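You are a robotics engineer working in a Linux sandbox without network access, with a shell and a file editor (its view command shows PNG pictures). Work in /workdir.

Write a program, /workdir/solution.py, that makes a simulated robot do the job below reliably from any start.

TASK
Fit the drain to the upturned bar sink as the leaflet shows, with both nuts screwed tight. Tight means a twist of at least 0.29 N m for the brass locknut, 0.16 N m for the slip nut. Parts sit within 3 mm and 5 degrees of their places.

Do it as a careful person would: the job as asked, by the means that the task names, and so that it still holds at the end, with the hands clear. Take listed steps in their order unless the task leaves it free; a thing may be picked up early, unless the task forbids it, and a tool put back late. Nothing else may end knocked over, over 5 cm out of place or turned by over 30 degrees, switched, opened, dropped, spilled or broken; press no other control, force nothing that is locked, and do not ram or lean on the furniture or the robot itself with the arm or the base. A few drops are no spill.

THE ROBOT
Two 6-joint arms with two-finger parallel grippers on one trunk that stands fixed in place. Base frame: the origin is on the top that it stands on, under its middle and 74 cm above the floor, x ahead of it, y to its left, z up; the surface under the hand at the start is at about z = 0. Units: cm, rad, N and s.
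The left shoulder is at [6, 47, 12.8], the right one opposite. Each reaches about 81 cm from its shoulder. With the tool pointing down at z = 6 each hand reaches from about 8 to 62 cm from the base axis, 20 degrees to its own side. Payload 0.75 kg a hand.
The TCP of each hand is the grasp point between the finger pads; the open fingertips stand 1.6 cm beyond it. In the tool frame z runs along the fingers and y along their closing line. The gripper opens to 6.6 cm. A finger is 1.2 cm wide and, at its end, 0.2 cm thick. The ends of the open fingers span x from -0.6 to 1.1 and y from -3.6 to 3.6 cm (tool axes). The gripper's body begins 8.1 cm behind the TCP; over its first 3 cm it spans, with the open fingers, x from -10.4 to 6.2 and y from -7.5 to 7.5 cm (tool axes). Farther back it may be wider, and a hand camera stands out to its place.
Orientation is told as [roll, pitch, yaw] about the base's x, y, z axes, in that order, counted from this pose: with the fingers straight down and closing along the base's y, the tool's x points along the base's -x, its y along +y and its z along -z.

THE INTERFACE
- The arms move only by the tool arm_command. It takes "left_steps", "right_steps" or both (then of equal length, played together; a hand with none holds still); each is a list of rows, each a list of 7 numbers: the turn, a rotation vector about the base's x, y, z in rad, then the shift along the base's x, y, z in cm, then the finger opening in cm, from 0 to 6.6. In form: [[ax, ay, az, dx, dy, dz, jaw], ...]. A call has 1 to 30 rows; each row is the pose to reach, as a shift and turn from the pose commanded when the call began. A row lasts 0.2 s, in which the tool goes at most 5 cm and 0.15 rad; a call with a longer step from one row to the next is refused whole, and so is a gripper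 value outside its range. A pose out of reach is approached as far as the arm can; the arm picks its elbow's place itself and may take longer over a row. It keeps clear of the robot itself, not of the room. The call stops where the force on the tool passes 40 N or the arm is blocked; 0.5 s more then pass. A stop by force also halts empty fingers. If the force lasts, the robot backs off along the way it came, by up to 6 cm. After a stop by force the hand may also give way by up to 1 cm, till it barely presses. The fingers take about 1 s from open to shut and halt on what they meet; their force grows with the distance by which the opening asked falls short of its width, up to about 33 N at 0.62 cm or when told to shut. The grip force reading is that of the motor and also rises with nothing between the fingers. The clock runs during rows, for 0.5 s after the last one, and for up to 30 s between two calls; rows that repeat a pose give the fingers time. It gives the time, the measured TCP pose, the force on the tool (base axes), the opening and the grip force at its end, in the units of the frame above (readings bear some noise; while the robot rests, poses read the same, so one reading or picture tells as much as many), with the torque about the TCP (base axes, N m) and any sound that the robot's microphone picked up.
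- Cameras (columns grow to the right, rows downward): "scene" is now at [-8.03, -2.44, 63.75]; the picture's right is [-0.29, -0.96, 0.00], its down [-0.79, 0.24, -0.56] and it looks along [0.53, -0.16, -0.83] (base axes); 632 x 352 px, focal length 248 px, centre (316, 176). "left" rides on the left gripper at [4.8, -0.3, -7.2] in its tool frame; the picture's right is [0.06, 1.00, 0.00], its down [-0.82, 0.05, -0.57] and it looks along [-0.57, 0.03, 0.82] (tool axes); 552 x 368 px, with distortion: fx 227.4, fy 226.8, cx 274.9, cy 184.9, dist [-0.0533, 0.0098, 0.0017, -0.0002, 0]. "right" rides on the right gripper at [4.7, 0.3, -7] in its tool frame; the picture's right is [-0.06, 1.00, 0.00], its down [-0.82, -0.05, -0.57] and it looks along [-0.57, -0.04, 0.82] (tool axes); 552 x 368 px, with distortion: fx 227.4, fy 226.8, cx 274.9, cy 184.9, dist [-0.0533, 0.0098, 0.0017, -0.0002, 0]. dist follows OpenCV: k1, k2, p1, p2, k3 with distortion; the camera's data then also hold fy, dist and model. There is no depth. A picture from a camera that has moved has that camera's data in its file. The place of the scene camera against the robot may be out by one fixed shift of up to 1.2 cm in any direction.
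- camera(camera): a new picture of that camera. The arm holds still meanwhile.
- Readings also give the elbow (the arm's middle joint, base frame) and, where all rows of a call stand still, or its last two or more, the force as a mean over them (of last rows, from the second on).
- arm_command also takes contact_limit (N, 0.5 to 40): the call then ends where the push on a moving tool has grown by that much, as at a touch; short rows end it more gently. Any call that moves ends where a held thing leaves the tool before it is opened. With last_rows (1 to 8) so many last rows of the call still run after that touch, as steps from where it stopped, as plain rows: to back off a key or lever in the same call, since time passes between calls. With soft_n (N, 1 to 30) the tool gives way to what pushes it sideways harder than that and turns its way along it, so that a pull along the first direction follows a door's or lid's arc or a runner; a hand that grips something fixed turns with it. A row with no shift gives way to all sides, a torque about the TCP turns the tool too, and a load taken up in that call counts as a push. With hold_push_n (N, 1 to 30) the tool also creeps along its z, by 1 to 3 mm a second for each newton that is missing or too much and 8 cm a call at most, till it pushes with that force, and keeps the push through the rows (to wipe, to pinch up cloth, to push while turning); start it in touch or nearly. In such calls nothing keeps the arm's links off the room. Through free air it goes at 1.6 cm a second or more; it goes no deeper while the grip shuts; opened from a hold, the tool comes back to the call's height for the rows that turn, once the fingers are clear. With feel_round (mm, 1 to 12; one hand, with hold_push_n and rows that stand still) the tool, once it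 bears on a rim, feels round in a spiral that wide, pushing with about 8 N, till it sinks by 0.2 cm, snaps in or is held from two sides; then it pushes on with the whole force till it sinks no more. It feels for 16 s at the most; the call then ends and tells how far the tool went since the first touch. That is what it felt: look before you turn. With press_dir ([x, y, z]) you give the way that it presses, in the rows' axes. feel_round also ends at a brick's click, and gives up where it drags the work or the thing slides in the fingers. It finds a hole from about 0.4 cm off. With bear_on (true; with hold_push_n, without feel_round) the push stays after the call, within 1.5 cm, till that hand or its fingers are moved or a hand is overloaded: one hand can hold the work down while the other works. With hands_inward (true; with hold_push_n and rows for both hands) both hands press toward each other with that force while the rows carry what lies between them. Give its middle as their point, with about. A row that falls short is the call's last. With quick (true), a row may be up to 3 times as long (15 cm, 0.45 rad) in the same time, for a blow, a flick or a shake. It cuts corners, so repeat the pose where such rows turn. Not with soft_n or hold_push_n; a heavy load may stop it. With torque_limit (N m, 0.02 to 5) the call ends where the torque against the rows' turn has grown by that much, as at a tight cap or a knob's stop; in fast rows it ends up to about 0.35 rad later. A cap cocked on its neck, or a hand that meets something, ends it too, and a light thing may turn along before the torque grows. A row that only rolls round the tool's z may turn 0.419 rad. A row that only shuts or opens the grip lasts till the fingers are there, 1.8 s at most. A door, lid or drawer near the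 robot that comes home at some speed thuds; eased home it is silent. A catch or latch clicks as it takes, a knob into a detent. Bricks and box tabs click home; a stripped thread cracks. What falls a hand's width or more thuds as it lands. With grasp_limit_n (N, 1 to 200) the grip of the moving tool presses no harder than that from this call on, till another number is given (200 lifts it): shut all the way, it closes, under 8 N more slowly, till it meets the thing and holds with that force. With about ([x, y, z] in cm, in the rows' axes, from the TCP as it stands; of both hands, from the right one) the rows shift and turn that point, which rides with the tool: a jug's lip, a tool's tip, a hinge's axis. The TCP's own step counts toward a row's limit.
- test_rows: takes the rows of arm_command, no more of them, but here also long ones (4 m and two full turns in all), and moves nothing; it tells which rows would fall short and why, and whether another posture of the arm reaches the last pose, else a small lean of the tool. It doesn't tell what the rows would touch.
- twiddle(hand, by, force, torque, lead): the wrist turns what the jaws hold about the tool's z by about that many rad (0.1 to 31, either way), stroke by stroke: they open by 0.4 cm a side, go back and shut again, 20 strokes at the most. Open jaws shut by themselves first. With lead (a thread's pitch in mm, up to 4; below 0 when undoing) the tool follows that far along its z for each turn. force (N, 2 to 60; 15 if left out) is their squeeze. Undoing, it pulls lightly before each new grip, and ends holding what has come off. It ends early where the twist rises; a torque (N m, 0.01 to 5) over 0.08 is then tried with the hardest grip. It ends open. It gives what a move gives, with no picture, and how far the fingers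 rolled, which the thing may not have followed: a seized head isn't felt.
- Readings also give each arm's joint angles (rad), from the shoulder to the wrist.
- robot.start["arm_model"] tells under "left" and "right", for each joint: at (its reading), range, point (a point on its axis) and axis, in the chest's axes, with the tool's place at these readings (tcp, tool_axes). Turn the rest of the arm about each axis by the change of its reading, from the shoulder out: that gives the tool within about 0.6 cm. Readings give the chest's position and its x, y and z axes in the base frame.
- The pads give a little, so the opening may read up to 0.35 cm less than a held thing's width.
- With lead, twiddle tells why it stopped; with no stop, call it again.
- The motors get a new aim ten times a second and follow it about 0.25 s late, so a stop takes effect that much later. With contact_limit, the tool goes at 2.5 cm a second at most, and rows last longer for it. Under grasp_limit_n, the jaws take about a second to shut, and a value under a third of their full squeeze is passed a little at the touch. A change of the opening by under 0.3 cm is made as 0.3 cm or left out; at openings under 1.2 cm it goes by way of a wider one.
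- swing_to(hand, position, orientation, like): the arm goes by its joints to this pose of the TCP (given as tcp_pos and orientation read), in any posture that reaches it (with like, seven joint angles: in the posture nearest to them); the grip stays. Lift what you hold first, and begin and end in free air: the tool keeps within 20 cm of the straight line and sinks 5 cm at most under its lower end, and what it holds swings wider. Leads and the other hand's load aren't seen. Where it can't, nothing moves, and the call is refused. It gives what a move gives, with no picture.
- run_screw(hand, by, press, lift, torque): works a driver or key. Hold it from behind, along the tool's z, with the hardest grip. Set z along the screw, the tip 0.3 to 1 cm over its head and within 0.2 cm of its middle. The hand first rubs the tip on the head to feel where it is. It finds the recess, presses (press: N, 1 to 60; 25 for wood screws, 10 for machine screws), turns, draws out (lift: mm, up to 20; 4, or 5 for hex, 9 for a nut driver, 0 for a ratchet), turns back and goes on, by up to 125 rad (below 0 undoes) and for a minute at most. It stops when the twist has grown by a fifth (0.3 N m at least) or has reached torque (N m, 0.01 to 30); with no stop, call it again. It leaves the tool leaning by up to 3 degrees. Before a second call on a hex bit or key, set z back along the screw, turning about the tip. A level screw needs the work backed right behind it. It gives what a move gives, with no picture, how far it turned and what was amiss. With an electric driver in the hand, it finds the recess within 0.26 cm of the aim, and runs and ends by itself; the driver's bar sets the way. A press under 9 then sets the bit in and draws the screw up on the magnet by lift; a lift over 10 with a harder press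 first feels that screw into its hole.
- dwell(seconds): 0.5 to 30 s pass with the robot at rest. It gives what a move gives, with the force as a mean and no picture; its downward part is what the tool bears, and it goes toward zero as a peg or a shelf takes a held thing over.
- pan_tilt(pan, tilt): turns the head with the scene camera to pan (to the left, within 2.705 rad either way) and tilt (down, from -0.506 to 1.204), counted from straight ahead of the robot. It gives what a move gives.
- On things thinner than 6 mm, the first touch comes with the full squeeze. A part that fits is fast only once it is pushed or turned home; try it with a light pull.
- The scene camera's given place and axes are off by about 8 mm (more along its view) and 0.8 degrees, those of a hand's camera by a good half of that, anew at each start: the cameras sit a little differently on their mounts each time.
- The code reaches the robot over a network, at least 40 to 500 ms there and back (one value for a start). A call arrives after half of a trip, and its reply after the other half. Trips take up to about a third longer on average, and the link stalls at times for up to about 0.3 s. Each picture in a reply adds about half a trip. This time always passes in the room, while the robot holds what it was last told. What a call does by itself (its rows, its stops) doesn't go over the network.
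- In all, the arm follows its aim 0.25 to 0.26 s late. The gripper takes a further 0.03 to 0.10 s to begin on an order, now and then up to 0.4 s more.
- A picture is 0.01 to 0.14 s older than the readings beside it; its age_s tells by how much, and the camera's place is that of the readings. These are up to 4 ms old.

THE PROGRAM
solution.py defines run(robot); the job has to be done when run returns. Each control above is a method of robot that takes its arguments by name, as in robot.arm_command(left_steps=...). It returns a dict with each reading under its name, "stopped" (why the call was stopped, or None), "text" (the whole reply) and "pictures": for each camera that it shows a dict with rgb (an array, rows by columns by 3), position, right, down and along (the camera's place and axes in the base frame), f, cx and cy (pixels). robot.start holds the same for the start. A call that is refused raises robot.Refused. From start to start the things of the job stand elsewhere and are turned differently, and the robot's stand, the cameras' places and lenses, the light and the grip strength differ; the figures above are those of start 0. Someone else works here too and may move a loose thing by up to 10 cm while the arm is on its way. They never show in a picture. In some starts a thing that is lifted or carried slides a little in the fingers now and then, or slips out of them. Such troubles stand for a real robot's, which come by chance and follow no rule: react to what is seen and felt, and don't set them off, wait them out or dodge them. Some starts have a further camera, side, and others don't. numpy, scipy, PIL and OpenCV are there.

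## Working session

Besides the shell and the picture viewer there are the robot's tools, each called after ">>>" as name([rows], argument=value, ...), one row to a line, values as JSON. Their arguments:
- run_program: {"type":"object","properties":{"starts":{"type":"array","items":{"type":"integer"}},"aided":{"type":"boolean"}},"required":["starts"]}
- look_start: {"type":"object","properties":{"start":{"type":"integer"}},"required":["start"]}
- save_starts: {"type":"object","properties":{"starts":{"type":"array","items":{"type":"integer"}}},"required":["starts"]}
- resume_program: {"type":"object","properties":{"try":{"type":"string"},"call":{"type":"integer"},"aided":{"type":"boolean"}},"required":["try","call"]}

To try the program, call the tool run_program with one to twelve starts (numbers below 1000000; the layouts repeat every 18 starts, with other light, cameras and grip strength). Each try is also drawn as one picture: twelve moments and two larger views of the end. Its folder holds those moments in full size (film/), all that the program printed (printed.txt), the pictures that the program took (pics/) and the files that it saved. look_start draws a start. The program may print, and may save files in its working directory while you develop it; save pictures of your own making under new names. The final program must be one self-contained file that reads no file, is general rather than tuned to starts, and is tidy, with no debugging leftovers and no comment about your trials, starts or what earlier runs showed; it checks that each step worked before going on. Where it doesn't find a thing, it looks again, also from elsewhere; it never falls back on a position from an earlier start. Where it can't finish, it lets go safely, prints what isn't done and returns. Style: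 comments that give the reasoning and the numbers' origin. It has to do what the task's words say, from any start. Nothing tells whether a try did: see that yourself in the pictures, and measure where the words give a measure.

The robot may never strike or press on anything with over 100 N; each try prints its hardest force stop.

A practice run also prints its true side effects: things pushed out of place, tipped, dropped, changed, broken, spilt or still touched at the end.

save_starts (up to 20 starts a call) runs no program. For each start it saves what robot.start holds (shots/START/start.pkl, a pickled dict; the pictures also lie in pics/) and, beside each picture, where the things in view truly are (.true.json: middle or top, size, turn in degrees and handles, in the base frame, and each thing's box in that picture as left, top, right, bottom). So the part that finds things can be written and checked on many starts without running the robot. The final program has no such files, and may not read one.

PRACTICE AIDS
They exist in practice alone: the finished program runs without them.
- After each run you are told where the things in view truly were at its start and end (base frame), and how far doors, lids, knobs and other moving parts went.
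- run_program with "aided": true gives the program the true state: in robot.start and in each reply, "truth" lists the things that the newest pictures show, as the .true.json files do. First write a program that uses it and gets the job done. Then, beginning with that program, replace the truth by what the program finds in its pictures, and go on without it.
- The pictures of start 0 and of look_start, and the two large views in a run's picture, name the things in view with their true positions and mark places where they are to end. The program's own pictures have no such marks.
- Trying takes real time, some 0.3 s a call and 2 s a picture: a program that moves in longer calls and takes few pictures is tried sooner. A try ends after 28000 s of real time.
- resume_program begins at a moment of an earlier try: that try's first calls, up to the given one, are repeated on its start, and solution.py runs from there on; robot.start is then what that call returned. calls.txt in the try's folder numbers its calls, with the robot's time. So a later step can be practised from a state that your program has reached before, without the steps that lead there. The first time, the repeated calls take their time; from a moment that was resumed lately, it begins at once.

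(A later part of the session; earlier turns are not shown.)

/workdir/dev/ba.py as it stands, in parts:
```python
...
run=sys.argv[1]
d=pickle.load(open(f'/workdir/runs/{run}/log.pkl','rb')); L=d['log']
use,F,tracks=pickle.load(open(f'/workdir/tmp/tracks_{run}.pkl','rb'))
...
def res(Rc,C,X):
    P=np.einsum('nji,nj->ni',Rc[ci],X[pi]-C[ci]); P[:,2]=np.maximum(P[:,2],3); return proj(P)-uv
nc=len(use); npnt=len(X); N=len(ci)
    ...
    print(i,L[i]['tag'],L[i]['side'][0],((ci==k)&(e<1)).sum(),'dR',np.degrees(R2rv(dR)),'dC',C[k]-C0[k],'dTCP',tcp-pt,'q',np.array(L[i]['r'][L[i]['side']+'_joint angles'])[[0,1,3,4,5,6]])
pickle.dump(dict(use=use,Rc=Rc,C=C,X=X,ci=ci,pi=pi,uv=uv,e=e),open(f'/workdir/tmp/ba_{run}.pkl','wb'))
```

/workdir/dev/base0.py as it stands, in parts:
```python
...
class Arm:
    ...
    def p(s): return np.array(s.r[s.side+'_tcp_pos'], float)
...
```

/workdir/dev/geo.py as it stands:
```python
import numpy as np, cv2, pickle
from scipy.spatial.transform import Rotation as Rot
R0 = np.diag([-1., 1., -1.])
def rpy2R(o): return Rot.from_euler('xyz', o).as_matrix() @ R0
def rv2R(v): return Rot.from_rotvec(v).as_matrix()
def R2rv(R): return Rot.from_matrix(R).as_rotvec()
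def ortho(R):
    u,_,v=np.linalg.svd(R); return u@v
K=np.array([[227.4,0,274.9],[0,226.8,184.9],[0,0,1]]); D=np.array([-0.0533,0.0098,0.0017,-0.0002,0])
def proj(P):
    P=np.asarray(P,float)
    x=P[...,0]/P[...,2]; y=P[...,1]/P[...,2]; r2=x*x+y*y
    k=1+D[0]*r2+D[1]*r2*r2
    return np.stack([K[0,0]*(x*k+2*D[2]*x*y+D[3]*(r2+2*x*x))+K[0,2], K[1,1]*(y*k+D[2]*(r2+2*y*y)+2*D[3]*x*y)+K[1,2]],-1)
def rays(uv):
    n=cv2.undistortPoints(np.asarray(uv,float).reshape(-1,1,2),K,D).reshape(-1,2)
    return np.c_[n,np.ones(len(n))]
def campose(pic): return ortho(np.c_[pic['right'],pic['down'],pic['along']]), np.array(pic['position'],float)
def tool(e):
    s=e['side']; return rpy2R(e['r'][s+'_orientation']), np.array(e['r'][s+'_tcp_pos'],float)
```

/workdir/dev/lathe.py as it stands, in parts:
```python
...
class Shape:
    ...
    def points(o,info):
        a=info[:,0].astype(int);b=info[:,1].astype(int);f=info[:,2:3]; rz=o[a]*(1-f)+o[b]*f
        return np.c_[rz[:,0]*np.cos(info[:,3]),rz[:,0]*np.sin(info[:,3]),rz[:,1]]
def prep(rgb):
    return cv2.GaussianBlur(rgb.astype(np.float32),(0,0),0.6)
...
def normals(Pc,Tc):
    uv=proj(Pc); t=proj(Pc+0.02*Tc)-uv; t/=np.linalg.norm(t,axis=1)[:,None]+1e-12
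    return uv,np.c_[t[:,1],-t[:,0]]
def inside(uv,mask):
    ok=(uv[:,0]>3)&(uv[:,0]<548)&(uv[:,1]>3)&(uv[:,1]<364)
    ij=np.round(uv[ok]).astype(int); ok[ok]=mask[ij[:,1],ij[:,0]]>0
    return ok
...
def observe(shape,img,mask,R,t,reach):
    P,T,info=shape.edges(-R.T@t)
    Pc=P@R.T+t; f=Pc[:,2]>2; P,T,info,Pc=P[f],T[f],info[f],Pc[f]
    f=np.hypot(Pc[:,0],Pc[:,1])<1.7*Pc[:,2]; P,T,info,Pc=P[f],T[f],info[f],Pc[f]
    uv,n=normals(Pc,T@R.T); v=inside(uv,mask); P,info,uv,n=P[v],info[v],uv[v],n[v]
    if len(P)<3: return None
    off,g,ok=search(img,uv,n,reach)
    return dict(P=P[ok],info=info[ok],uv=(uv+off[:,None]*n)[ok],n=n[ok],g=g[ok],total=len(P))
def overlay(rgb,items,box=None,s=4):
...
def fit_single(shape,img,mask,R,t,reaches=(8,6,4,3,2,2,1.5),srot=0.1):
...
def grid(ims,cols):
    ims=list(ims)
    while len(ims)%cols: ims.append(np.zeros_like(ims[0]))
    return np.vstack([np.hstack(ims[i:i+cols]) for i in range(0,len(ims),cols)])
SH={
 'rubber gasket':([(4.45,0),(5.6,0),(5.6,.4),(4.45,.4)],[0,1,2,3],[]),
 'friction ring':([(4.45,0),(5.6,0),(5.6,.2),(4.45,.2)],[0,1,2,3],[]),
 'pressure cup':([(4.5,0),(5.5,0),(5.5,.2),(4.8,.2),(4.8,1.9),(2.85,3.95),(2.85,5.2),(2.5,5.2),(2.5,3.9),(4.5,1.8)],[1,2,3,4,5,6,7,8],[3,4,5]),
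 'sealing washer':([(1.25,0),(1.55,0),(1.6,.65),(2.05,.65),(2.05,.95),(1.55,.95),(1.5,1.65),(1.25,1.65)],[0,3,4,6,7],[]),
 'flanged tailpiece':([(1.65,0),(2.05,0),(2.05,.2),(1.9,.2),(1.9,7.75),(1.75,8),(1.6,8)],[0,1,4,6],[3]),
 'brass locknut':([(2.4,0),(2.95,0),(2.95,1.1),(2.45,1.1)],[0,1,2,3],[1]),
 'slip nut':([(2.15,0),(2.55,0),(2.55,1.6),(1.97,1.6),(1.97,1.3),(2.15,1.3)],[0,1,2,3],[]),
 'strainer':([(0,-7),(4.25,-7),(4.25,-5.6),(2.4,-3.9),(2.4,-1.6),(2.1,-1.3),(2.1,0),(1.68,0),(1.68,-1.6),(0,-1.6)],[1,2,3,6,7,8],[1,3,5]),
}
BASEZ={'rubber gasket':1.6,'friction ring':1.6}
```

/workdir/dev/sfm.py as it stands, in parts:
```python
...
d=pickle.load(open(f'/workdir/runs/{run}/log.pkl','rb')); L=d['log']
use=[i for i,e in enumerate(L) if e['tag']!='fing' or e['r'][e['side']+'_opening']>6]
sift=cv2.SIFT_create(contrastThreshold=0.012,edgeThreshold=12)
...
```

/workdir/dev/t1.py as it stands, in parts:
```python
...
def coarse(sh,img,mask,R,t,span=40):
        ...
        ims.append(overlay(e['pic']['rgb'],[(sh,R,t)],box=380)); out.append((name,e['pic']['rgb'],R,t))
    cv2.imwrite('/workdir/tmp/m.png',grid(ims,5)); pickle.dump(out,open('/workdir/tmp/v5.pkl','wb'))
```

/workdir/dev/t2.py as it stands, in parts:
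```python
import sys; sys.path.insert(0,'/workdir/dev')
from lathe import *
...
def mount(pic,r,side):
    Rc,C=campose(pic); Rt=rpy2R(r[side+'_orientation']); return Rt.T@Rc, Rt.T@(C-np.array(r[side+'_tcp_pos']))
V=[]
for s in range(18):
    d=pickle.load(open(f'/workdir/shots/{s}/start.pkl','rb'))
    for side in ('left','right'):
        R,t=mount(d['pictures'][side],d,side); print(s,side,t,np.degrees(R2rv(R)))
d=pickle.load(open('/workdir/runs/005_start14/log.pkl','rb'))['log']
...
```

```bash
cd /workdir; cat > dev/t3.py <<'EOF'
import sys; sys.path.insert(0,'/workdir/dev')
from lathe import *
from scipy.optimize import least_squares
import glob
np.set_printoptions(precision=3,suppress=True,linewidth=200)
def mount(pic,r,side):
    Rc,C=campose(pic); Rt=rpy2R(r[side+'_orientation']); return Rt.T@Rc, Rt.T@(C-np.array(r[side+'_tcp_pos']))
V=[]; NOM={}
for side in ('left','right'):
    M=[]
    for s in range(18):
        d=pickle.load(open(f'/workdir/shots/{s}/start.pkl','rb')); M.append(mount(d['pictures'][side],d,side))
        V.append(((s,side),d['pictures'][side]['rgb'],6.6))
    NOM[side]=(ortho(sum(m[0] for m in M)),np.mean([m[1] for m in M],0)); print(side,R2rv(NOM[side][0]),NOM[side][1])
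for s in (1,14):
    for e in pickle.load(open(f'/workdir/runs/005_start{s}/log.pkl','rb'))['log']:
        o=e['r'][e['side']+'_opening']
        if o>1 and (e['tag']=='fing' or e['tag'].startswith('str')): V.append(((s,e['side']),e['pic']['rgb'],6.6 if o>6.5 else o))
keys=sorted({v[0] for v in V})
SEG=np.array([[(0.87,0,1.95),(0.15,0,1.9)],[(0,0,1.75),(-2.0,0.5,-4.4)],[(1.0,0.1,1.7),(1.8,1.75,-1.8)],[(1.5,0.67,-5.1),(0.2,0.63,-5.12)],[(1.2,0.55,-3.9),(1.8,0.6,-4.55)]])
NS=[6,30,20,12,8]
def pts(SEG,o):
    P=[];T=[];I=[]
    for sg in (1,-1):
        for k,(a,b) in enumerate(SEG):
            f=np.linspace(0,1,NS[k])[:,None]; p=a+(b-a)*f; p[:,1]=sg*(p[:,1]+o/2); P.append(p); T.append(np.tile((b-a)*[1,sg,1],(NS[k],1))); I+=[k]*NS[k]
    return np.vstack(P),np.vstack(T),np.array(I)
# initial segments from the hand-picked view
R,t=NOM['right']; R=R; t=t+[0,0.03,0]
def back(uv,y): r=R@rays(uv)[0]; return t+r*(y+3.3-t[1])/r[1]-[0,3.3,0]
SEG[2]=[back((358,133),0.1),back((480,160.5),1.5)]; SEG[3]=[back((535,263),0.67),back((495,300),0.63)]; SEG[4]=[back((465,229.5),0.56),back((520,232.5),0.6)]
print(SEG)
X={k:np.zeros(6) for k in keys}
def cam(k,x): R,t=NOM[k[1]]; return rv2R(x[:3])@R,t+x[3:]
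IM=[prep(v[1]) for v in V]
def obs(SEG,reach):
    O=[]
    for v,img in zip(V,IM):
        R,t=cam(v[0],X[v[0]]); P,T,I=pts(SEG,v[2]); uv,n=normals((P-t)@R,T@R/np.linalg.norm(T,axis=1)[:,None])
        ok=inside(uv,np.ones((368,552)))
        if v[2]<6: ok&=(I<2)|((I==2)&(P[:,2]>0))
        # polarity: dark finger on one side
        s=np.arange(-reach-1.5,reach+1.51,0.5); Q=uv[:,None]+s[:,None]*n[:,None]
        pr=cv2.remap(img.max(2),Q[...,0].astype(np.float32),Q[...,1].astype(np.float32),cv2.INTER_CUBIC,borderMode=cv2.BORDER_REPLICATE)
        sg=np.sign(P[:,1])*np.array([-1,-1,1,1,-1])[I]
        pr=np.log(np.maximum(pr,0)+25) if reach>2.5 else pr/50
        g=(pr[:,2:]-pr[:,:-2])*sg[:,None]; s=s[1:-1]; k=g[:,1:-1].argmax(1)+1; i=np.arange(len(k)); a,b,c=g[i,k-1],g[i,k],g[i,k+1]
        off=s[k]+np.clip(0.25*(a-c)/np.minimum(a-2*b+c,-1e-6),-.5,.5); ok&=b>0.1
        O.append((ok,uv+off[:,None]*n,n))
    return O
def resid(SEG,v,o,x):
    R,t=cam(v[0],x); P,T,I=pts(SEG,v[2]); return ((proj((P-t)@R)-o[1])*o[2]).sum(1)[o[0]]
S0=SEG.copy()
for it,reach in enumerate([18,18,12,8,8,5,5,3,3,2,2,2,2]):
    O=obs(SEG,reach); sc=max(reach/4,0.3)
    n=len(keys)*6+SEG.size; H=np.zeros((n,n)); b=np.zeros(n); allr=[]
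    for v,o in zip(V,O):
        x=X[v[0]]; r=resid(SEG,v,o,x); w=1/(1+(r/sc)**2)/sc**2/4; allr.append(r)
        J=[(resid(SEG,v,o,x+1e-5*e)-r)/1e-5 for e in np.eye(6)]+[(resid(SEG+1e-5*e.reshape(SEG.shape),v,o,x)-r)/1e-5 for e in np.eye(SEG.size)]
        J=np.array(J).T; c=np.r_[keys.index(v[0])*6+np.arange(6),len(keys)*6+np.arange(SEG.size)]
        H[np.ix_(c,c)]+=J.T@(J*w[:,None]); b[c]+=J.T@(w*r)
    pw=np.r_[np.tile([1/0.008**2]*3+[1/0.3**2]*3,len(keys)),np.full(SEG.size,1/0.5**2 if it>2 else 1e4)]
    b+=pw*np.r_[np.concatenate([X[k] for k in keys]),(SEG-S0).ravel()]
    dx=-np.linalg.solve(H+np.diag(pw),b)
    for i,k in enumerate(keys): X[k]=X[k]+dx[6*i:6*i+6]
    SEG=SEG+dx[len(keys)*6:].reshape(SEG.shape); r=np.concatenate(allr); print(reach,len(r),np.median(np.abs(r)),(np.abs(r)<0.7).mean())
print(SEG)
for k in keys: print(k,np.degrees(X[k][:3]),X[k][3:],[round((np.abs(r)<0.7).sum()/152,2) for v,r in zip(V,allr) if v[0]==k][:1])
A=np.array([X[k] for k in keys]); A[:,:3]=np.degrees(A[:,:3]); print(A.mean(0),A.std(0))
pickle.dump((NOM,SEG,X),open('/workdir/tmp/fing.pkl','wb'))
EOF
python3 dev/t3.py
```

```text
left [-0.49  -0.462  1.459] [ 4.743 -0.298 -7.216]
right [-0.469 -0.498  1.574] [ 4.735  0.282 -7.119]
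[[[ 0.87   0.     1.95 ]
  [ 0.15   0.     1.9  ]]

 [[ 0.     0.     1.75 ]
  [-2.     0.5   -4.4  ]]

 [[ 1.1    0.1    1.382]
  [ 2.085  1.5   -2.76 ]]

 [[ 1.766  0.67  -5.201]
  [ 0.697  0.63  -5.188]]

 [[ 1.317  0.56  -4.087]
  [ 2.037  0.6   -4.845]]]
18 9762 6.672786610754129 0.09967219832001639
18 10408 2.671237518476789 0.2194465795541891
12 10093 1.0734857724949278 0.3737243634201922
8 9744 0.8166134186668437 0.44971264367816094
8 9761 0.687970677045509 0.505173650240754
5 9391 0.6431347640745656 0.531359812586519
5 9708 0.5408974428875392 0.6037288833951381
3 9266 0.45271522879023035 0.6869199222965681
3 9488 0.19957709983797095 0.8760539629005059
2 9822 0.3448821230175318 0.8652005701486459
2 9809 0.1238853348378498 0.9038637985523499
2 9845 0.11814552413752141 0.9101066531234129
2 9847 0.12016985629351709 0.9134761856402965
[[[ 0.872  0.012  1.616]
  [ 0.152  0.004  1.61 ]]

 [[-0.048 -0.01   1.767]
  [-2.23   0.59  -4.307]]

 [[ 0.924  0.277  1.422]
  [ 1.738  2.011 -2.609]]

 [[ 1.765  0.797 -5.125]
  [ 0.695  0.762 -5.129]]

 [[ 1.068  0.585 -4.323]
  [ 1.791  0.618 -5.086]]]
(0, 'left') [-0.447  0.135 -0.029] [-0.054 -0.157 -0.512] [np.float64(0.82)]
(0, 'right') [0.285 0.381 0.296] [ 0.521 -0.172 -1.103] [np.float64(0.8)]
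(1, 'left') [-0.54  -0.043 -0.641] [-0.015  0.585  0.347] [np.float64(0.78)]
(1, 'right') [-0.171  0.13  -0.018] [-0.35  -0.374 -0.348] [np.float64(0.74)]
(2, 'left') [-0.352  0.27   0.147] [ 0.071 -0.209  0.35 ] [np.float64(0.78)]
(2, 'right') [-0.157  0.444  0.776] [-0.091  0.007  0.029] [np.float64(0.45)]
(3, 'left') [ 0.044 -0.402 -0.272] [ 0.026 -0.289 -0.169] [np.float64(0.81)]
(3, 'right') [-0.239  0.124 -0.021] [0.118 0.298 0.336] [np.float64(0.8)]
(4, 'left') [-0.247 -0.329  0.06 ] [-0.548  0.245  0.343] [np.float64(0.8)]
(4, 'right') [ 0.292 -0.027  0.135] [ 0.629  0.083 -0.355] [np.float64(0.82)]
(5, 'left') [ 0.163 -0.283 -0.007] [0.331 0.133 0.311] [np.float64(0.8)]
(5, 'right') [-0.492 -0.417  0.213] [-0.215  0.151  0.158] [np.float64(0.82)]
(6, 'left') [-0.033  0.025 -0.012] [-0.301 -0.001  0.198] [np.float64(0.53)]
(6, 'right') [ 0.446  0.274 -0.02 ] [0.161 0.222 0.525] [np.float64(0.8)]
(7, 'left') [ 0.014 -0.1   -0.388] [ 0.281 -0.069 -0.299] [np.float64(0.81)]
(7, 'right') [-0.177 -0.149  0.137] [-0.492 -0.164  0.508] [np.float64(0.77)]
(8, 'left') [-0.204  0.203 -0.286] [ 0.633  0.112 -0.873] [np.float64(0.8)]
(8, 'right') [-0.206 -0.237  0.336] [ 0.139 -0.119 -0.153] [np.float64(0.8)]
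(9, 'left') [-0.185  0.347 -0.047] [-0.246  0.115 -0.015] [np.float64(0.36)]
(9, 'right') [-0.009 -0.001 -0.314] [0.027 0.149 0.184] [np.float64(0.78)]
(10, 'left') [-0.045  0.307  0.291] [-0.335 -0.004 -0.125] [np.float64(0.82)]
(10, 'right') [-0.202  0.036  0.125] [-0.052 -0.04   0.572] [np.float64(0.77)]
(11, 'left') [ 0.171 -0.572  0.224] [ 0.239 -0.286  0.164] [np.float64(0.77)]
(11, 'right') [ 0.093 -0.38   0.168] [-0.182 -0.321 -0.436] [np.float64(0.82)]
(12, 'left') [ 0.316 -0.152 -0.345] [-0.231  0.307  0.48 ] [np.float64(0.78)]
(12, 'right') [0.209 0.538 0.611] [-0.142 -0.336  0.269] [np.float64(0.76)]
(13, 'left') [ 0.345 -0.194 -0.489] [ 0.628  0.143 -0.426] [np.float64(0.8)]
(13, 'right') [0.215 0.486 0.254] [-0.066  0.091 -0.121] [np.float64(0.77)]
(14, 'left') [ 0.017 -0.642 -0.588] [-0.364 -0.531  0.604] [np.float64(0.74)]
(14, 'right') [ 0.302  0.293 -0.436] [-0.062  0.022 -0.484] [np.float64(0.79)]
(15, 'left') [-0.343  0.036 -0.398] [-0.353  0.251 -0.307] [np.float64(0.44)]
(15, 'right') [-0.128 -0.46   0.235] [ 0.506  0.517 -0.004] [np.float64(0.82)]
(16, 'left') [-0.159 -0.203 -0.414] [ 0.373  0.257 -0.707] [np.float64(0.82)]
(16, 'right') [0.116 0.007 0.026] [0.08  0.111 0.613] [np.float64(0.8)]
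(17, 'left') [ 0.035  0.532 -1.019] [-0.189 -0.237  0.186] [np.float64(0.28)]
(17, 'right') [ 0.13   0.137 -0.025] [-0.007  0.069  0.499] [np.float64(0.39)]
[-0.032  0.003 -0.048  0.013  0.015  0.007] [0.248 0.313 0.357 0.315 0.245 0.433]
```

```bash
cd /workdir; cat >> dev/lathe.py <<'EOF'
NOM,SEG,FX=pickle.load(open('/workdir/tmp/fing.pkl','rb'))
def finger_mask(Rm,tm,o,grow=4):
    m=np.full((368,552),255,np.uint8)
    H=np.array([(0,0,1.62),(.95,0,1.62),(.95,.2,1.62),(0,.2,1.62),(-2.6,.6,-5.3),(2.0,2.5,-3.7),(2.1,.55,-3.4),(2.9,.55,-4.4),(2.9,3,-4.4),(-2.6,3,-5.3),(2.4,.8,-5.6)])
    for sg in (1,-1):
        for idx in ([0,1,2,3,4,5,6,9],[4,5,6,7,8,9,10]):
            P=H[idx].copy(); P[:,1]=sg*(P[:,1]+o/2); Pc=(P-tm)@Rm; Pc[:,2]=np.maximum(Pc[:,2],0.3)
            a,b=np.triu_indices(len(Pc),1); Q=(Pc[a][:,None]+np.linspace(0,1,40)[:,None]*(Pc[b]-Pc[a])[:,None]).reshape(-1,3)
            Q[:,:2]/=np.maximum(1,np.hypot(Q[:,0],Q[:,1])/Q[:,2]/1.9)[:,None]
            cv2.fillConvexPoly(m,cv2.convexHull(np.round(proj(Q)).astype(np.int32)),0)
    return cv2.erode(m,np.ones((2*grow+1,)*2,np.uint8))
def truemount(s,side):
    R,t=NOM[side]; x=FX[(s,side)]; return rv2R(x[:3])@R,t+x[3:]
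EOF
cat > dev/ba2.py <<'EOF'
import sys; sys.path.insert(0,'/workdir/dev')
from lathe import *
import lathe
from t1 import coarse
import scipy.sparse as sp, scipy.sparse.linalg as spl
np.set_printoptions(precision=3,suppress=True,linewidth=200)
# joint adjustment of both calibration runs + close single views; unknown: poses, points, places, profiles
names=list(SH); PROF={n:np.array(SH[n][0],float) for n in names}
PROF['strainer']=np.array([(0,-7.3),(4.2,-7.3),(4.2,-5.9),(2.4,-4.3),(2.4,-1.7),(2.1,-1.35),(2.1,0),(1.68,0),(1.68,-1.4),(0,-1.4)])
P0={n:p.copy() for n,p in PROF.items()}
cams=[];objs={};X=[];ci=[];pi=[];uv=[]
for s in (1,14):
    run=f'005_start{s}'; d=pickle.load(open(f'/workdir/runs/{run}/log.pkl','rb')); B=pickle.load(open(f'/workdir/tmp/ba_{run}.pkl','rb'))
    for t in d['start']['truth']:
        if t['name'] in SH: p=np.array([*t['centre'][:2],BASEZ.get(t['name'],0)]); objs[(s,t['name'])]=dict(p=p.copy(),p0=p.copy(),w=np.array([1/.03,1/.03,1/.005])**2 if t['name'] not in BASEZ else np.full(3,1/.01**2))
    p=objs[(s,'rubber gasket')]['p0']+[5,-27.5,18]; objs[(s,'strainer')]=dict(p=p.copy(),p0=p.copy(),w=np.full(3,1.))
    g=B['e']<1; cnt=np.bincount(B['pi'][g],minlength=len(B['X'])); g&=cnt[B['pi']]>=3
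    ci+=list(B['ci'][g]+len(cams)); pi+=list(B['pi'][g]+len(X)); uv+=list(B['uv'][g]); X+=list(B['X'])
    for k,i in enumerate(B['use']):
        e=d['log'][i]; n=(B['ci'][g]==k).sum()
        cams.append(dict(s=s,i=i,e=e,R=B['Rc'][k],C=B['C'][k],n=n,img=prep(e['pic']['rgb']),mask=finger_mask(*truemount(s,e['side']),6.6),free=False))
for name,rgb,R,t in pickle.load(open('/workdir/tmp/v5.pkl','rb')):
    if name=='strainer': continue
    key=(100+len(cams),name); objs[key]=dict(p=np.zeros(3),p0=np.zeros(3),w=np.full(3,1e6))
    cams.append(dict(s=key[0],i=-1,e=dict(pic=dict(rgb=rgb),tag='close'),R=R.T,C=-R.T@t,n=99,img=prep(rgb),mask=np.ones((368,552)),free=True))
X=np.array(X);ci=np.array(ci);pi=np.array(pi);uv=np.array(uv)
okeys=list(objs); nc=len(cams)
off_o=nc*6; off_p={}; n=off_o+3*len(okeys)
for nm in names: off_p[nm]=n; n+=PROF[nm].size
off_x=n; n+=X.size
FIXED={'rubber gasket':[1,3,5,7],'friction ring':[1,3,5,7],'pressure cup':[1,2,3,4,13,15],'sealing washer':[1,3,6,8,13,15],'flanged tailpiece':[1,2,3,4,11,13],'brass locknut':[1,2,3,4,5,7],'slip nut':[1,3,5,7],'strainer':[0,13,15,18]}
for it,reach in enumerate([7,7,6,5,4,4,3,3,2.5,2,2,2,1.5,1.5]):
    shapes={nm:Shape(PROF[nm],SH[nm][1],SH[nm][2]) for nm in names}
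    rows=[];cols=[];vals=[];rr=[]; m=0; stat={}
    for k,c in enumerate(cams):
        c['vis']=[]
        for j,key in enumerate(okeys):
            if key[0]!=c['s']: continue
            nm=key[1]; p=objs[key]['p']; t=c['R'].T@(p-c['C'])
            if t[2]<5 or np.linalg.norm(t)>(45 if nm!='strainer' else 30) or (c['n']<15 and it<5): continue
            if nm=='strainer' and it<3: continue
            if nm=='strainer' and it==3:
                c['ts']=c['R']@coarse(shapes[nm],c['img'],c['mask'],c['R'].T,t,span=14)+c['C']; continue
            o=observe(shapes[nm],c['img'],c['mask'],c['R'].T,t,reach)
            if o is None or len(o['P'])<20: continue
            f=lambda R,C,pr: ((proj((Shape.points(pr,o['info'])+p-C)@R)-o['uv'])*o['n']).sum(1)
            r=f(c['R'],c['C'],PROF[nm]); sc=max(reach/4,0.4)
            if it>6 and (np.abs(r)<0.8).sum()/o['total']<0.35: continue
            c['vis'].append(key); stat.setdefault(nm,[]).append(r)
            J=[(f(rv2R(1e-5*v)@c['R'],c['C'],PROF[nm])-r)/1e-5 for v in np.eye(3)]+[(f(c['R'],c['C']+1e-4*v,PROF[nm])-r)/1e-4 for v in np.eye(3)]
            J+=[-x for x in J[3:6]]+[(f(c['R'],c['C'],PROF[nm]+1e-4*v.reshape(-1,2))-r)/1e-4 for v in np.eye(PROF[nm].size)]
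            w=np.sqrt(np.minimum(o['g']/12,1)/(1+(r/sc)**2))/sc*0.6*(2 if c['free'] else 1); J=np.array(J).T*w[:,None]
            cc=np.r_[k*6+np.arange(6),off_o+3*j+np.arange(3),off_p[nm]+np.arange(PROF[nm].size)]
            rows.append(np.repeat(m+np.arange(len(r)),len(cc))); cols.append(np.tile(cc,len(r))); vals.append(J.ravel()); rr.append(r*w); m+=len(r)
    if it==3:
        for s in (1,14):
            ts=np.array([c['ts'] for c in cams if 'ts' in c and c['s']==s and c['e']['tag'].startswith('str')]); print(np.median(ts,0)); objs[(s,'strainer')]['p']=np.median(ts,0)
    Rc=np.array([c['R'] for c in cams]); C=np.array([c['C'] for c in cams])
    def res(Rc,X):
        P=np.einsum('nji,nj->ni',Rc[ci],X[pi]-C[ci]); P[:,2]=np.maximum(P[:,2],3); return proj(P)-uv
    r=res(Rc,X); w=1/np.sqrt(1+(np.linalg.norm(r,axis=1)/0.5)**2)/0.4; N=len(r); J=np.zeros((N,2,9))
    for k in range(3):
        v=np.eye(3)[k]; J[:,:,k]=(res(rv2R(v*1e-5)@Rc,X)-r)/1e-5; J[:,:,6+k]=(res(Rc,X+v*1e-4)-r)/1e-4; J[:,:,3+k]=-J[:,:,6+k]
    cc=np.c_[ci[:,None]*6+np.arange(6), off_x+pi[:,None]*3+np.arange(3)]
    rows.append(m+np.repeat(np.arange(2*N),9)); cols.append(np.repeat(cc[:,None,:],2,1).ravel()); vals.append((J*w[:,None,None]).ravel()); rr.append((r*w[:,None]).ravel()); m+=2*N
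    Js=sp.csr_matrix((np.concatenate(vals),(np.concatenate(rows),np.concatenate(cols))),shape=(m,n))
    pw=np.full(n,1e-2); pr=np.zeros(n); pw[:off_o]=np.tile([100]*3+[1]*3,nc)
    for j,key in enumerate(okeys): sl=slice(off_o+3*j,off_o+3*j+3); pw[sl]=objs[key]['w']; pr[sl]=objs[key]['p']-objs[key]['p0']
    for nm in names:
        w=np.full(PROF[nm].size,1/0.15**2 if it>5 else 1e6); w[FIXED[nm]]=1e6; sl=slice(off_p[nm],off_p[nm]+len(w)); pw[sl]=w; pr[sl]=(PROF[nm]-P0[nm]).ravel()
    dx=-spl.spsolve((Js.T@Js+sp.diags(pw)).tocsc(),Js.T@np.concatenate(rr)+pw*pr)
    for k,c in enumerate(cams): c['R']=rv2R(dx[6*k:6*k+3])@c['R']; c['C']=c['C']+dx[6*k+3:6*k+6]
    for j,key in enumerate(okeys): objs[key]['p']=objs[key]['p']+dx[off_o+3*j:off_o+3*j+3]
    for nm in names: PROF[nm]=PROF[nm]+dx[off_p[nm]:off_p[nm]+PROF[nm].size].reshape(-1,2)
    X=X+dx[off_x:].reshape(-1,3)
    print(it,reach,{k[:6]:(len(v),round(float(np.median(np.abs(np.concatenate(v)))),2)) for k,v in stat.items()},np.median(np.abs(r)),flush=True)
for key in okeys:
    if key[0]<100: print(key,objs[key]['p'],objs[key]['p']-objs[key]['p0'])
for nm in names: print(nm,PROF[nm].round(2).tolist())
pickle.dump((cams and [{k:v for k,v in c.items() if k not in('img','mask')} for c in cams],objs,PROF),open('/workdir/tmp/ba2.pkl','wb'))
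ims=[overlay(c['e']['pic']['rgb'],[(shapes['strainer'],c['R'].T,c['R'].T@(objs[(c['s'],'strainer')]['p']-c['C']))],box=380) for c in cams if c['s']==14 and c['e']['tag'].startswith('str')]
cv2.imwrite('/workdir/tmp/m.png',grid(ims[:15],5))
EOF
time python3 dev/ba2.py
```

```text
0 7 {'rubber': (40, 2.23), 'fricti': (43, 2.72), 'slip n': (12, 1.48), 'sealin': (7, 0.8), 'pressu': (20, 1.71), 'flange': (11, 1.51), 'brass ': (15, 1.45)} 0.10703910804513583
1 7 {'rubber': (40, 2.22), 'fricti': (43, 2.55), 'slip n': (12, 1.39), 'sealin': (6, 0.77), 'pressu': (20, 1.61), 'flange': (11, 1.12), 'brass ': (15, 1.35)} 0.11434774100479217
2 6 {'rubber': (40, 1.96), 'fricti': (43, 2.03), 'slip n': (12, 1.16), 'sealin': (6, 0.72), 'pressu': (20, 1.34), 'flange': (11, 0.85), 'brass ': (15, 1.1)} 0.11594814974495193
[22.077  0.036 19.655]
[27.877  0.278 19.803]
3 5 {'rubber': (40, 1.72), 'fricti': (43, 1.52), 'slip n': (12, 1.04), 'sealin': (6, 0.66), 'pressu': (20, 1.07), 'flange': (11, 0.73), 'brass ': (15, 0.95)} 0.11678032318329201
4 4 {'rubber': (40, 1.55), 'fricti': (43, 1.12), 'slip n': (12, 0.93), 'strain': (28, 1.45), 'sealin': (6, 0.61), 'pressu': (20, 0.82), 'flange': (11, 0.58), 'brass ': (15, 0.7)} 0.11753296041248973
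5 4 {'flange': (23, 0.75), 'rubber': (40, 1.54), 'fricti': (43, 0.84), 'slip n': (12, 0.94), 'strain': (33, 1.33), 'sealin': (10, 0.68), 'pressu': (31, 0.79), 'brass ': (24, 0.78)} 0.11756780296077807
6 3 {'pressu': (32, 0.64), 'flange': (23, 0.58), 'rubber': (40, 1.24), 'fricti': (43, 0.58), 'slip n': (12, 0.83), 'strain': (33, 1.09), 'brass ': (24, 0.69), 'sealin': (9, 0.6)} 0.11800071510083399
7 3 {'flange': (17, 0.4), 'rubber': (14, 0.77), 'fricti': (32, 0.31), 'strain': (12, 0.93), 'pressu': (21, 0.39), 'brass ': (15, 0.39), 'sealin': (7, 0.33), 'slip n': (3, 0.15)} 0.11812904090689358
8 2.5 {'flange': (19, 0.38), 'rubber': (20, 0.56), 'fricti': (34, 0.24), 'slip n': (4, 0.17), 'strain': (14, 0.85), 'sealin': (7, 0.21), 'pressu': (21, 0.33), 'brass ': (21, 0.46)} 0.11727079588820288
9 2 {'flange': (19, 0.35), 'rubber': (26, 0.44), 'fricti': (34, 0.21), 'slip n': (6, 0.16), 'strain': (18, 0.8), 'sealin': (8, 0.19), 'pressu': (22, 0.31), 'brass ': (22, 0.45)} 0.11738624928719332
10 2 {'flange': (20, 0.35), 'rubber': (26, 0.34), 'fricti': (35, 0.2), 'slip n': (8, 0.18), 'strain': (18, 0.77), 'pressu': (22, 0.28), 'brass ': (23, 0.47), 'sealin': (7, 0.18)} 0.11750942674257203
11 2 {'flange': (19, 0.3), 'rubber': (27, 0.31), 'fricti': (35, 0.2), 'slip n': (8, 0.17), 'strain': (19, 0.75), 'pressu': (22, 0.27), 'brass ': (22, 0.45), 'sealin': (6, 0.14)} 0.11764051934825659
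12 1.5 {'flange': (18, 0.27), 'rubber': (29, 0.31), 'fricti': (35, 0.19), 'slip n': (8, 0.15), 'strain': (20, 0.69), 'pressu': (22, 0.26), 'brass ': (23, 0.43), 'sealin': (6, 0.14)} 0.11777736008387052
13 1.5 {'flange': (18, 0.25), 'rubber': (28, 0.3), 'fricti': (36, 0.19), 'slip n': (8, 0.15), 'strain': (21, 0.68), 'pressu': (21, 0.26), 'brass ': (23, 0.42), 'sealin': (7, 0.16)} 0.11798485207960141
(1, 'rubber gasket') [17.009 27.506  1.592] [ 0.009  0.006 -0.008]
(1, 'friction ring') [31.98  27.494  1.609] [-0.02  -0.006  0.009]
(1, 'pressure cup') [ 40.944 -19.639  -0.003] [ 0.044 -0.039 -0.003]
(1, 'sealing washer') [ 11.933 -21.989  -0.   ] [ 0.033  0.011 -0.   ]
(1, 'flanged tailpiece') [ 45.189 -35.748   0.001] [-0.011 -0.048  0.001]
(1, 'brass locknut') [ 23.302 -27.471   0.001] [0.002 0.029 0.001]
(1, 'slip nut') [24.428 45.353  0.002] [0.028 0.053 0.002]
(1, 'strainer') [22.485 -0.018 19.498] [ 0.485 -0.018 -0.102]
(14, 'rubber gasket') [22.  27.5  1.6] [-0.  0. -0.]
(14, 'friction ring') [37.001 27.498  1.599] [ 0.001 -0.002 -0.001]
(14, 'pressure cup') [ 45.862 -23.219  -0.001] [-0.038 -0.019 -0.001]
(14, 'sealing washer') [  1.6 -23.5   0. ] [0. 0. 0.]
(14, 'flanged tailpiece') [ 32.062 -42.396   0.001] [0.062 0.004 0.001]
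(14, 'brass locknut') [ 23.664 -24.685   0.   ] [-0.036  0.015  0.   ]
(14, 'slip nut') [26.201 46.913  0.   ] [0.001 0.013 0.   ]
(14, 'strainer') [27.422  0.055 19.463] [ 0.422  0.055 -0.137]
rubber gasket [[4.5, 0.0], [5.52, 0.0], [5.63, 0.4], [4.36, 0.4]]
friction ring [[4.48, 0.0], [5.57, 0.0], [5.61, 0.2], [4.41, 0.2]]
pressure cup [[4.5, 0.0], [5.5, -0.0], [5.5, 0.29], [4.72, 0.24], [4.75, 2.09], [2.84, 3.9], [2.85, 5.2], [2.45, 5.2], [2.46, 3.88], [4.5, 1.8]]
sealing washer [[1.19, -0.0], [1.55, 0.0], [1.6, 0.65], [2.05, 0.71], [2.05, 0.94], [1.55, 0.95], [1.42, 1.65], [1.19, 1.65]]
flanged tailpiece [[1.65, 0.0], [2.05, -0.0], [2.05, 0.2], [1.94, 0.2], [1.9, 7.79], [1.75, 8.0], [1.6, 8.0]]
brass locknut [[2.47, -0.0], [2.95, 0.0], [2.95, 1.1], [2.5, 1.1]]
slip nut [[2.23, 0.0], [2.61, -0.0], [2.51, 1.6], [1.96, 1.6], [1.97, 1.3], [2.15, 1.3]]
strainer [[0.0, -7.3], [4.24, -7.59], [4.21, -6.23], [2.33, -4.57], [2.37, -1.7], [2.13, -1.35], [2.1, -0.0], [1.69, 0.0], [1.69, -1.58], [0.0, -1.4]]
real	0m52.540s
user	0m50.969s
sys	0m1.747s
```

View /workdir/tmp/m.png

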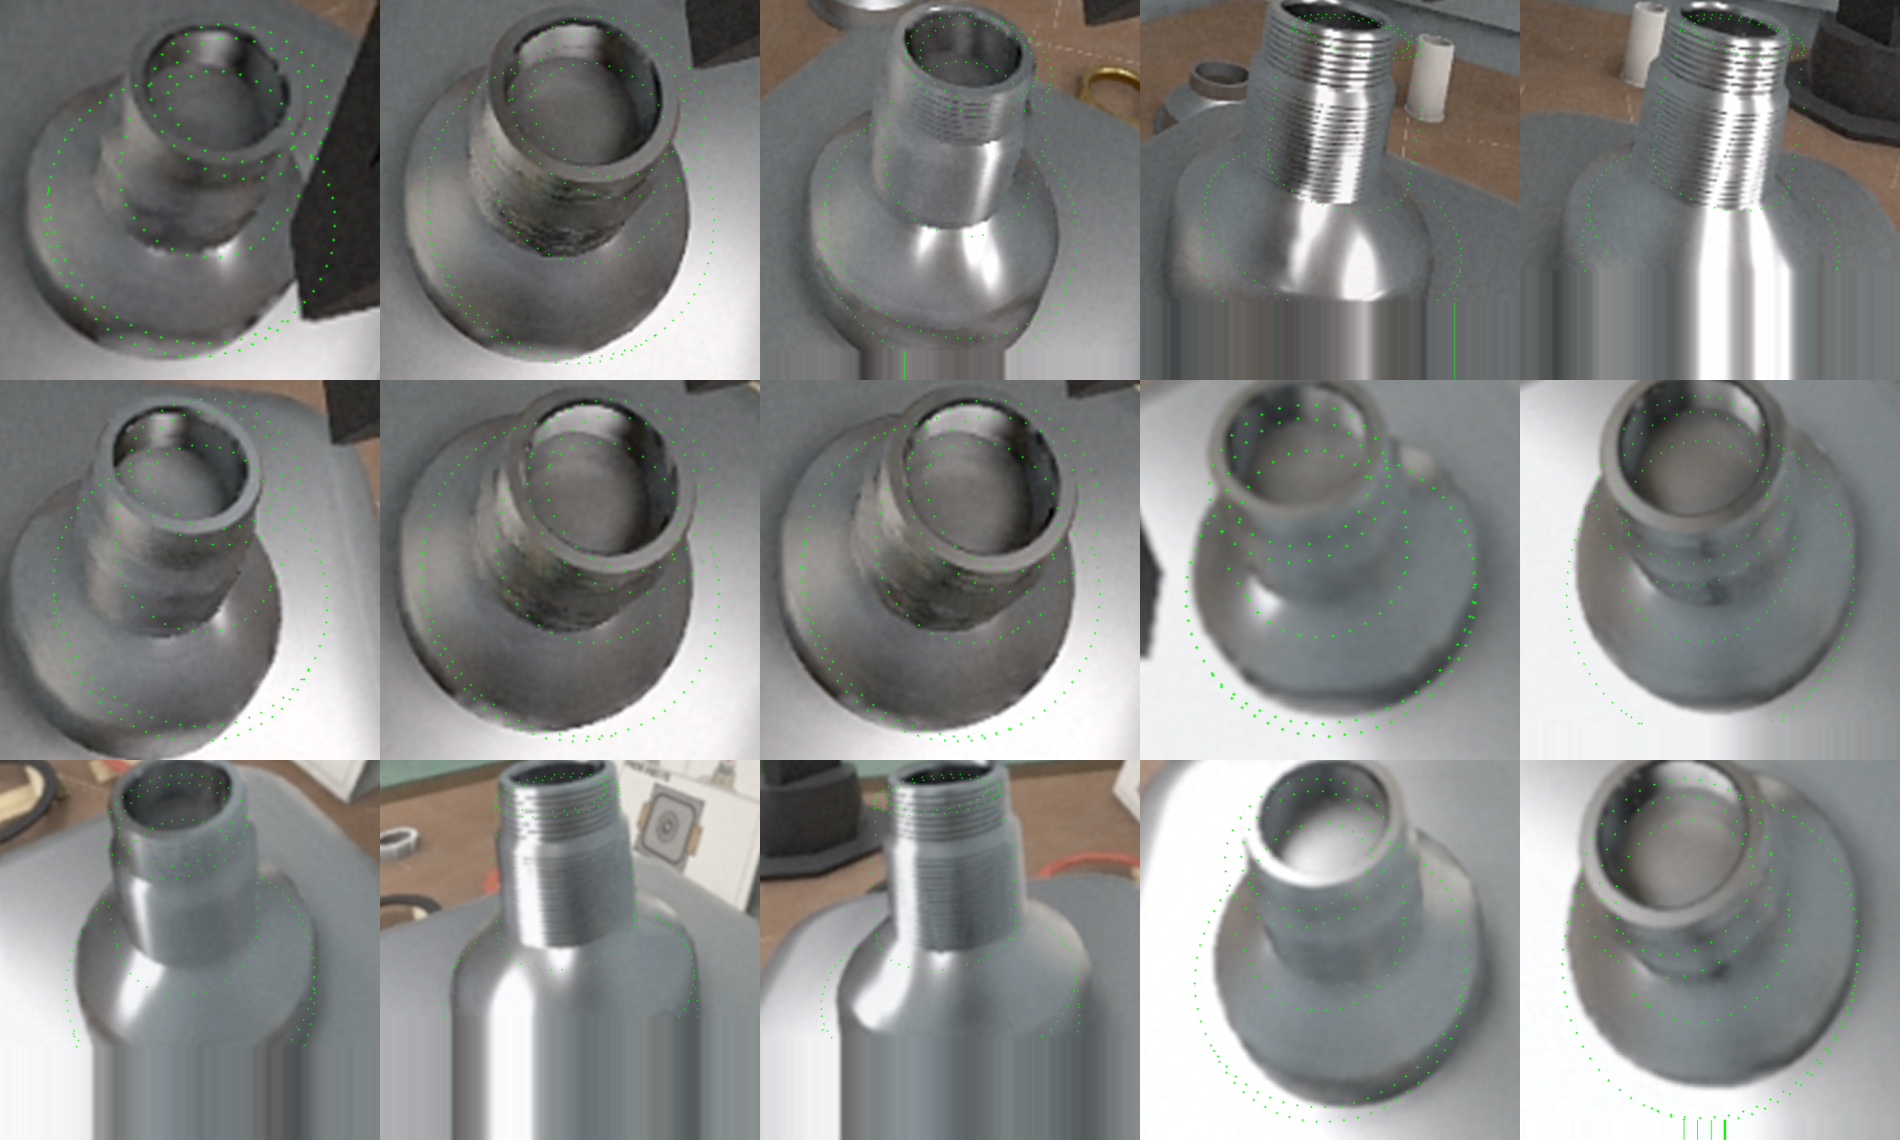

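```bash
cd /workdir; python3 - <<'EOF'
s=open('dev/ba2.py').read()
s=s.replace("+[5,-27.5,18]","+[5.5,-27.5,17.9]").replace("w=np.full(3,1.))","w=np.full(3,1/.1**2))")
s=s.replace("enumerate([7,7,6,5,4,4,3,3,2.5,2,2,2,1.5,1.5])","enumerate([7,7,7,7,7,7,4,3,3,2.5,2,2,2,2,1.5,1.5,1.5])")
old=s[s.index("            if nm=='strainer' and it<3"):s.index("            if o is None")]
s=s.replace(old,"""            if it<6:
                if it==0:
                    c.setdefault('seed',{})[key]=None
                    u=proj(t)
                    if inside(u[None],c['mask'])[0]:
                        try:
                            q=fit_single(shapes[nm],c['img'],c['mask'],c['R'].T,coarse(shapes[nm],c['img'],c['mask'],c['R'].T,t,span=20),reaches=(3,2,2,1.5),srot=0.05)
                            if q and q[2]>0.45: c['seed'][key]=observe(shapes[nm],c['img'],c['mask'],q[0],q[1],1.5)
                        except Exception as ex: pass
                o=c.get('seed',{}).get(key)
            else: o=observe(shapes[nm],c['img'],c['mask'],c['R'].T,t,reach)
""")
old=s[s.index("    if it==3:\n        for s"):s.index("    Rc=np.array([c['R']")]
s=s.replace(old,"").replace("sc=max(reach/4,0.4)","sc=max(reach/4,0.4) if it>5 else [6,5,4,2,1,1][it]")
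open('dev/ba2.py','w').write(s)
EOF
time python3 dev/ba2.py
```

```text
0 7 {'fricti': (40, 5.25), 'slip n': (11, 2.18), 'rubber': (33, 6.41), 'strain': (20, 5.61), 'sealin': (5, 0.63), 'pressu': (16, 3.19), 'flange': (9, 1.5), 'brass ': (14, 2.33)} 0.10703910804513583
1 7 {'fricti': (40, 0.3), 'slip n': (11, 0.53), 'rubber': (33, 0.31), 'strain': (20, 1.22), 'sealin': (5, 0.55), 'pressu': (16, 0.47), 'flange': (9, 0.35), 'brass ': (14, 0.45)} 0.11964025399754519
2 7 {'fricti': (40, 0.22), 'slip n': (11, 0.46), 'rubber': (33, 0.28), 'strain': (20, 1.14), 'sealin': (5, 0.53), 'pressu': (16, 0.46), 'flange': (9, 0.31), 'brass ': (14, 0.4)} 0.11636402107957622
3 7 {'fricti': (40, 0.21), 'slip n': (11, 0.45), 'rubber': (33, 0.27), 'strain': (20, 1.1), 'sealin': (5, 0.51), 'pressu': (16, 0.46), 'flange': (9, 0.29), 'brass ': (14, 0.38)} 0.11695761937663463
4 7 {'fricti': (40, 0.2), 'slip n': (11, 0.39), 'rubber': (33, 0.25), 'strain': (20, 1.04), 'sealin': (5, 0.5), 'pressu': (16, 0.43), 'flange': (9, 0.27), 'brass ': (14, 0.32)} 0.11784543874543374
5 7 {'fricti': (40, 0.19), 'slip n': (11, 0.35), 'rubber': (33, 0.23), 'strain': (20, 1.0), 'sealin': (5, 0.48), 'pressu': (16, 0.4), 'flange': (9, 0.25), 'brass ': (14, 0.29)} 0.11895929341190481
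6 4 {'flange': (23, 0.61), 'rubber': (40, 0.24), 'fricti': (43, 0.19), 'slip n': (12, 0.37), 'strain': (33, 1.1), 'sealin': (11, 0.63), 'pressu': (31, 0.53), 'brass ': (24, 0.42)} 0.11990002752317253
7 3 {'flange': (17, 0.37), 'rubber': (40, 0.2), 'fricti': (43, 0.13), 'slip n': (12, 0.25), 'strain': (29, 0.85), 'sealin': (7, 0.34), 'pressu': (27, 0.33), 'brass ': (22, 0.37)} 0.11854437600507595
8 3 {'flange': (19, 0.36), 'rubber': (40, 0.22), 'fricti': (43, 0.14), 'slip n': (12, 0.21), 'strain': (29, 0.79), 'sealin': (7, 0.25), 'pressu': (28, 0.27), 'brass ': (21, 0.34)} 0.11892132892681673
9 2.5 {'flange': (20, 0.39), 'rubber': (40, 0.24), 'fricti': (43, 0.14), 'slip n': (12, 0.19), 'strain': (28, 0.71), 'sealin': (8, 0.18), 'pressu': (28, 0.24), 'brass ': (21, 0.31)} 0.1186456064897925
10 2 {'flange': (20, 0.32), 'rubber': (40, 0.24), 'fricti': (43, 0.14), 'slip n': (12, 0.18), 'strain': (30, 0.65), 'sealin': (9, 0.21), 'pressu': (27, 0.22), 'brass ': (22, 0.32)} 0.11850568914692872
11 2 {'flange': (18, 0.27), 'rubber': (40, 0.24), 'fricti': (43, 0.13), 'slip n': (12, 0.17), 'strain': (30, 0.63), 'sealin': (9, 0.2), 'pressu': (28, 0.22), 'brass ': (22, 0.32)} 0.11892725204589283
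12 2 {'flange': (17, 0.24), 'rubber': (40, 0.24), 'fricti': (43, 0.13), 'slip n': (12, 0.15), 'strain': (31, 0.62), 'sealin': (8, 0.17), 'pressu': (28, 0.21), 'brass ': (22, 0.31)} 0.11881618358023616
13 2 {'pressu': (29, 0.21), 'flange': (18, 0.25), 'rubber': (40, 0.24), 'fricti': (43, 0.13), 'slip n': (12, 0.15), 'strain': (31, 0.61), 'sealin': (9, 0.2), 'brass ': (23, 0.32)} 0.11844717860959975
14 1.5 {'pressu': (29, 0.21), 'flange': (18, 0.24), 'rubber': (40, 0.25), 'fricti': (43, 0.13), 'slip n': (12, 0.14), 'strain': (31, 0.56), 'sealin': (10, 0.21), 'brass ': (23, 0.31)} 0.11871257543410252
15 1.5 {'pressu': (29, 0.2), 'flange': (19, 0.25), 'rubber': (40, 0.24), 'fricti': (43, 0.13), 'slip n': (12, 0.14), 'strain': (31, 0.54), 'sealin': (10, 0.2), 'brass ': (23, 0.31)} 0.11879568084381731
16 1.5 {'pressu': (29, 0.2), 'flange': (19, 0.23), 'rubber': (40, 0.24), 'fricti': (43, 0.13), 'slip n': (12, 0.14), 'strain': (31, 0.51), 'sealin': (10, 0.21), 'brass ': (23, 0.31)} 0.11893391291594924
(1, 'rubber gasket') [17.014 27.509  1.583] [ 0.014  0.009 -0.017]
(1, 'friction ring') [31.981 27.494  1.61 ] [-0.019 -0.006  0.01 ]
(1, 'pressure cup') [ 40.939 -19.627  -0.001] [ 0.039 -0.027 -0.001]
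(1, 'sealing washer') [ 11.946 -22.016  -0.   ] [ 0.046 -0.016 -0.   ]
(1, 'flanged tailpiece') [ 45.178 -35.742   0.   ] [-0.022 -0.042  0.   ]
(1, 'brass locknut') [ 23.293 -27.481   0.001] [-0.007  0.019  0.001]
(1, 'slip nut') [24.401 45.347  0.002] [0.001 0.047 0.002]
(1, 'strainer') [22.394 -0.018 19.767] [-0.106 -0.018  0.267]
(14, 'rubber gasket') [22.012 27.509  1.588] [ 0.012  0.009 -0.012]
(14, 'friction ring') [36.99  27.487  1.61 ] [-0.01  -0.013  0.01 ]
(14, 'pressure cup') [ 45.944 -23.208  -0.001] [ 0.044 -0.008 -0.001]
(14, 'sealing washer') [  1.6   -23.501   0.   ] [-0.    -0.001  0.   ]
(14, 'flanged tailpiece') [ 31.975 -42.411   0.   ] [-0.025 -0.011  0.   ]
(14, 'brass locknut') [ 23.716 -24.677   0.   ] [0.016 0.023 0.   ]
(14, 'slip nut') [26.156 46.935  0.001] [-0.044  0.035  0.001]
(14, 'strainer') [27.382 -0.019 19.717] [-0.118 -0.019  0.217]
rubber gasket [[4.48, 0.0], [5.5, 0.0], [5.61, 0.4], [4.35, 0.4]]
friction ring [[4.49, 0.0], [5.58, 0.0], [5.62, 0.2], [4.42, 0.2]]
pressure cup [[4.5, 0.0], [5.5, 0.0], [5.5, 0.29], [4.73, 0.25], [4.75, 2.09], [2.85, 3.9], [2.85, 5.2], [2.45, 5.2], [2.46, 3.87], [4.5, 1.8]]
sealing washer [[1.18, -0.0], [1.55, 0.0], [1.6, 0.65], [2.05, 0.71], [2.05, 0.94], [1.55, 0.95], [1.42, 1.65], [1.19, 1.65]]
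flanged tailpiece [[1.62, 0.0], [2.05, -0.0], [2.05, 0.2], [1.94, 0.2], [1.88, 7.78], [1.75, 8.0], [1.57, 8.0]]
brass locknut [[2.48, -0.0], [2.95, 0.0], [2.95, 1.1], [2.49, 1.1]]
slip nut [[2.23, 0.0], [2.61, -0.0], [2.51, 1.6], [1.96, 1.6], [1.97, 1.3], [2.15, 1.3]]
strainer [[0.0, -7.3], [4.24, -8.32], [4.17, -6.34], [2.31, -4.45], [2.33, -1.7], [2.05, -1.35], [2.11, 0.0], [1.64, 0.0], [1.64, -1.52], [0.0, -1.4]]
real	1m19.911s
user	1m17.834s
sys	0m2.220s
```

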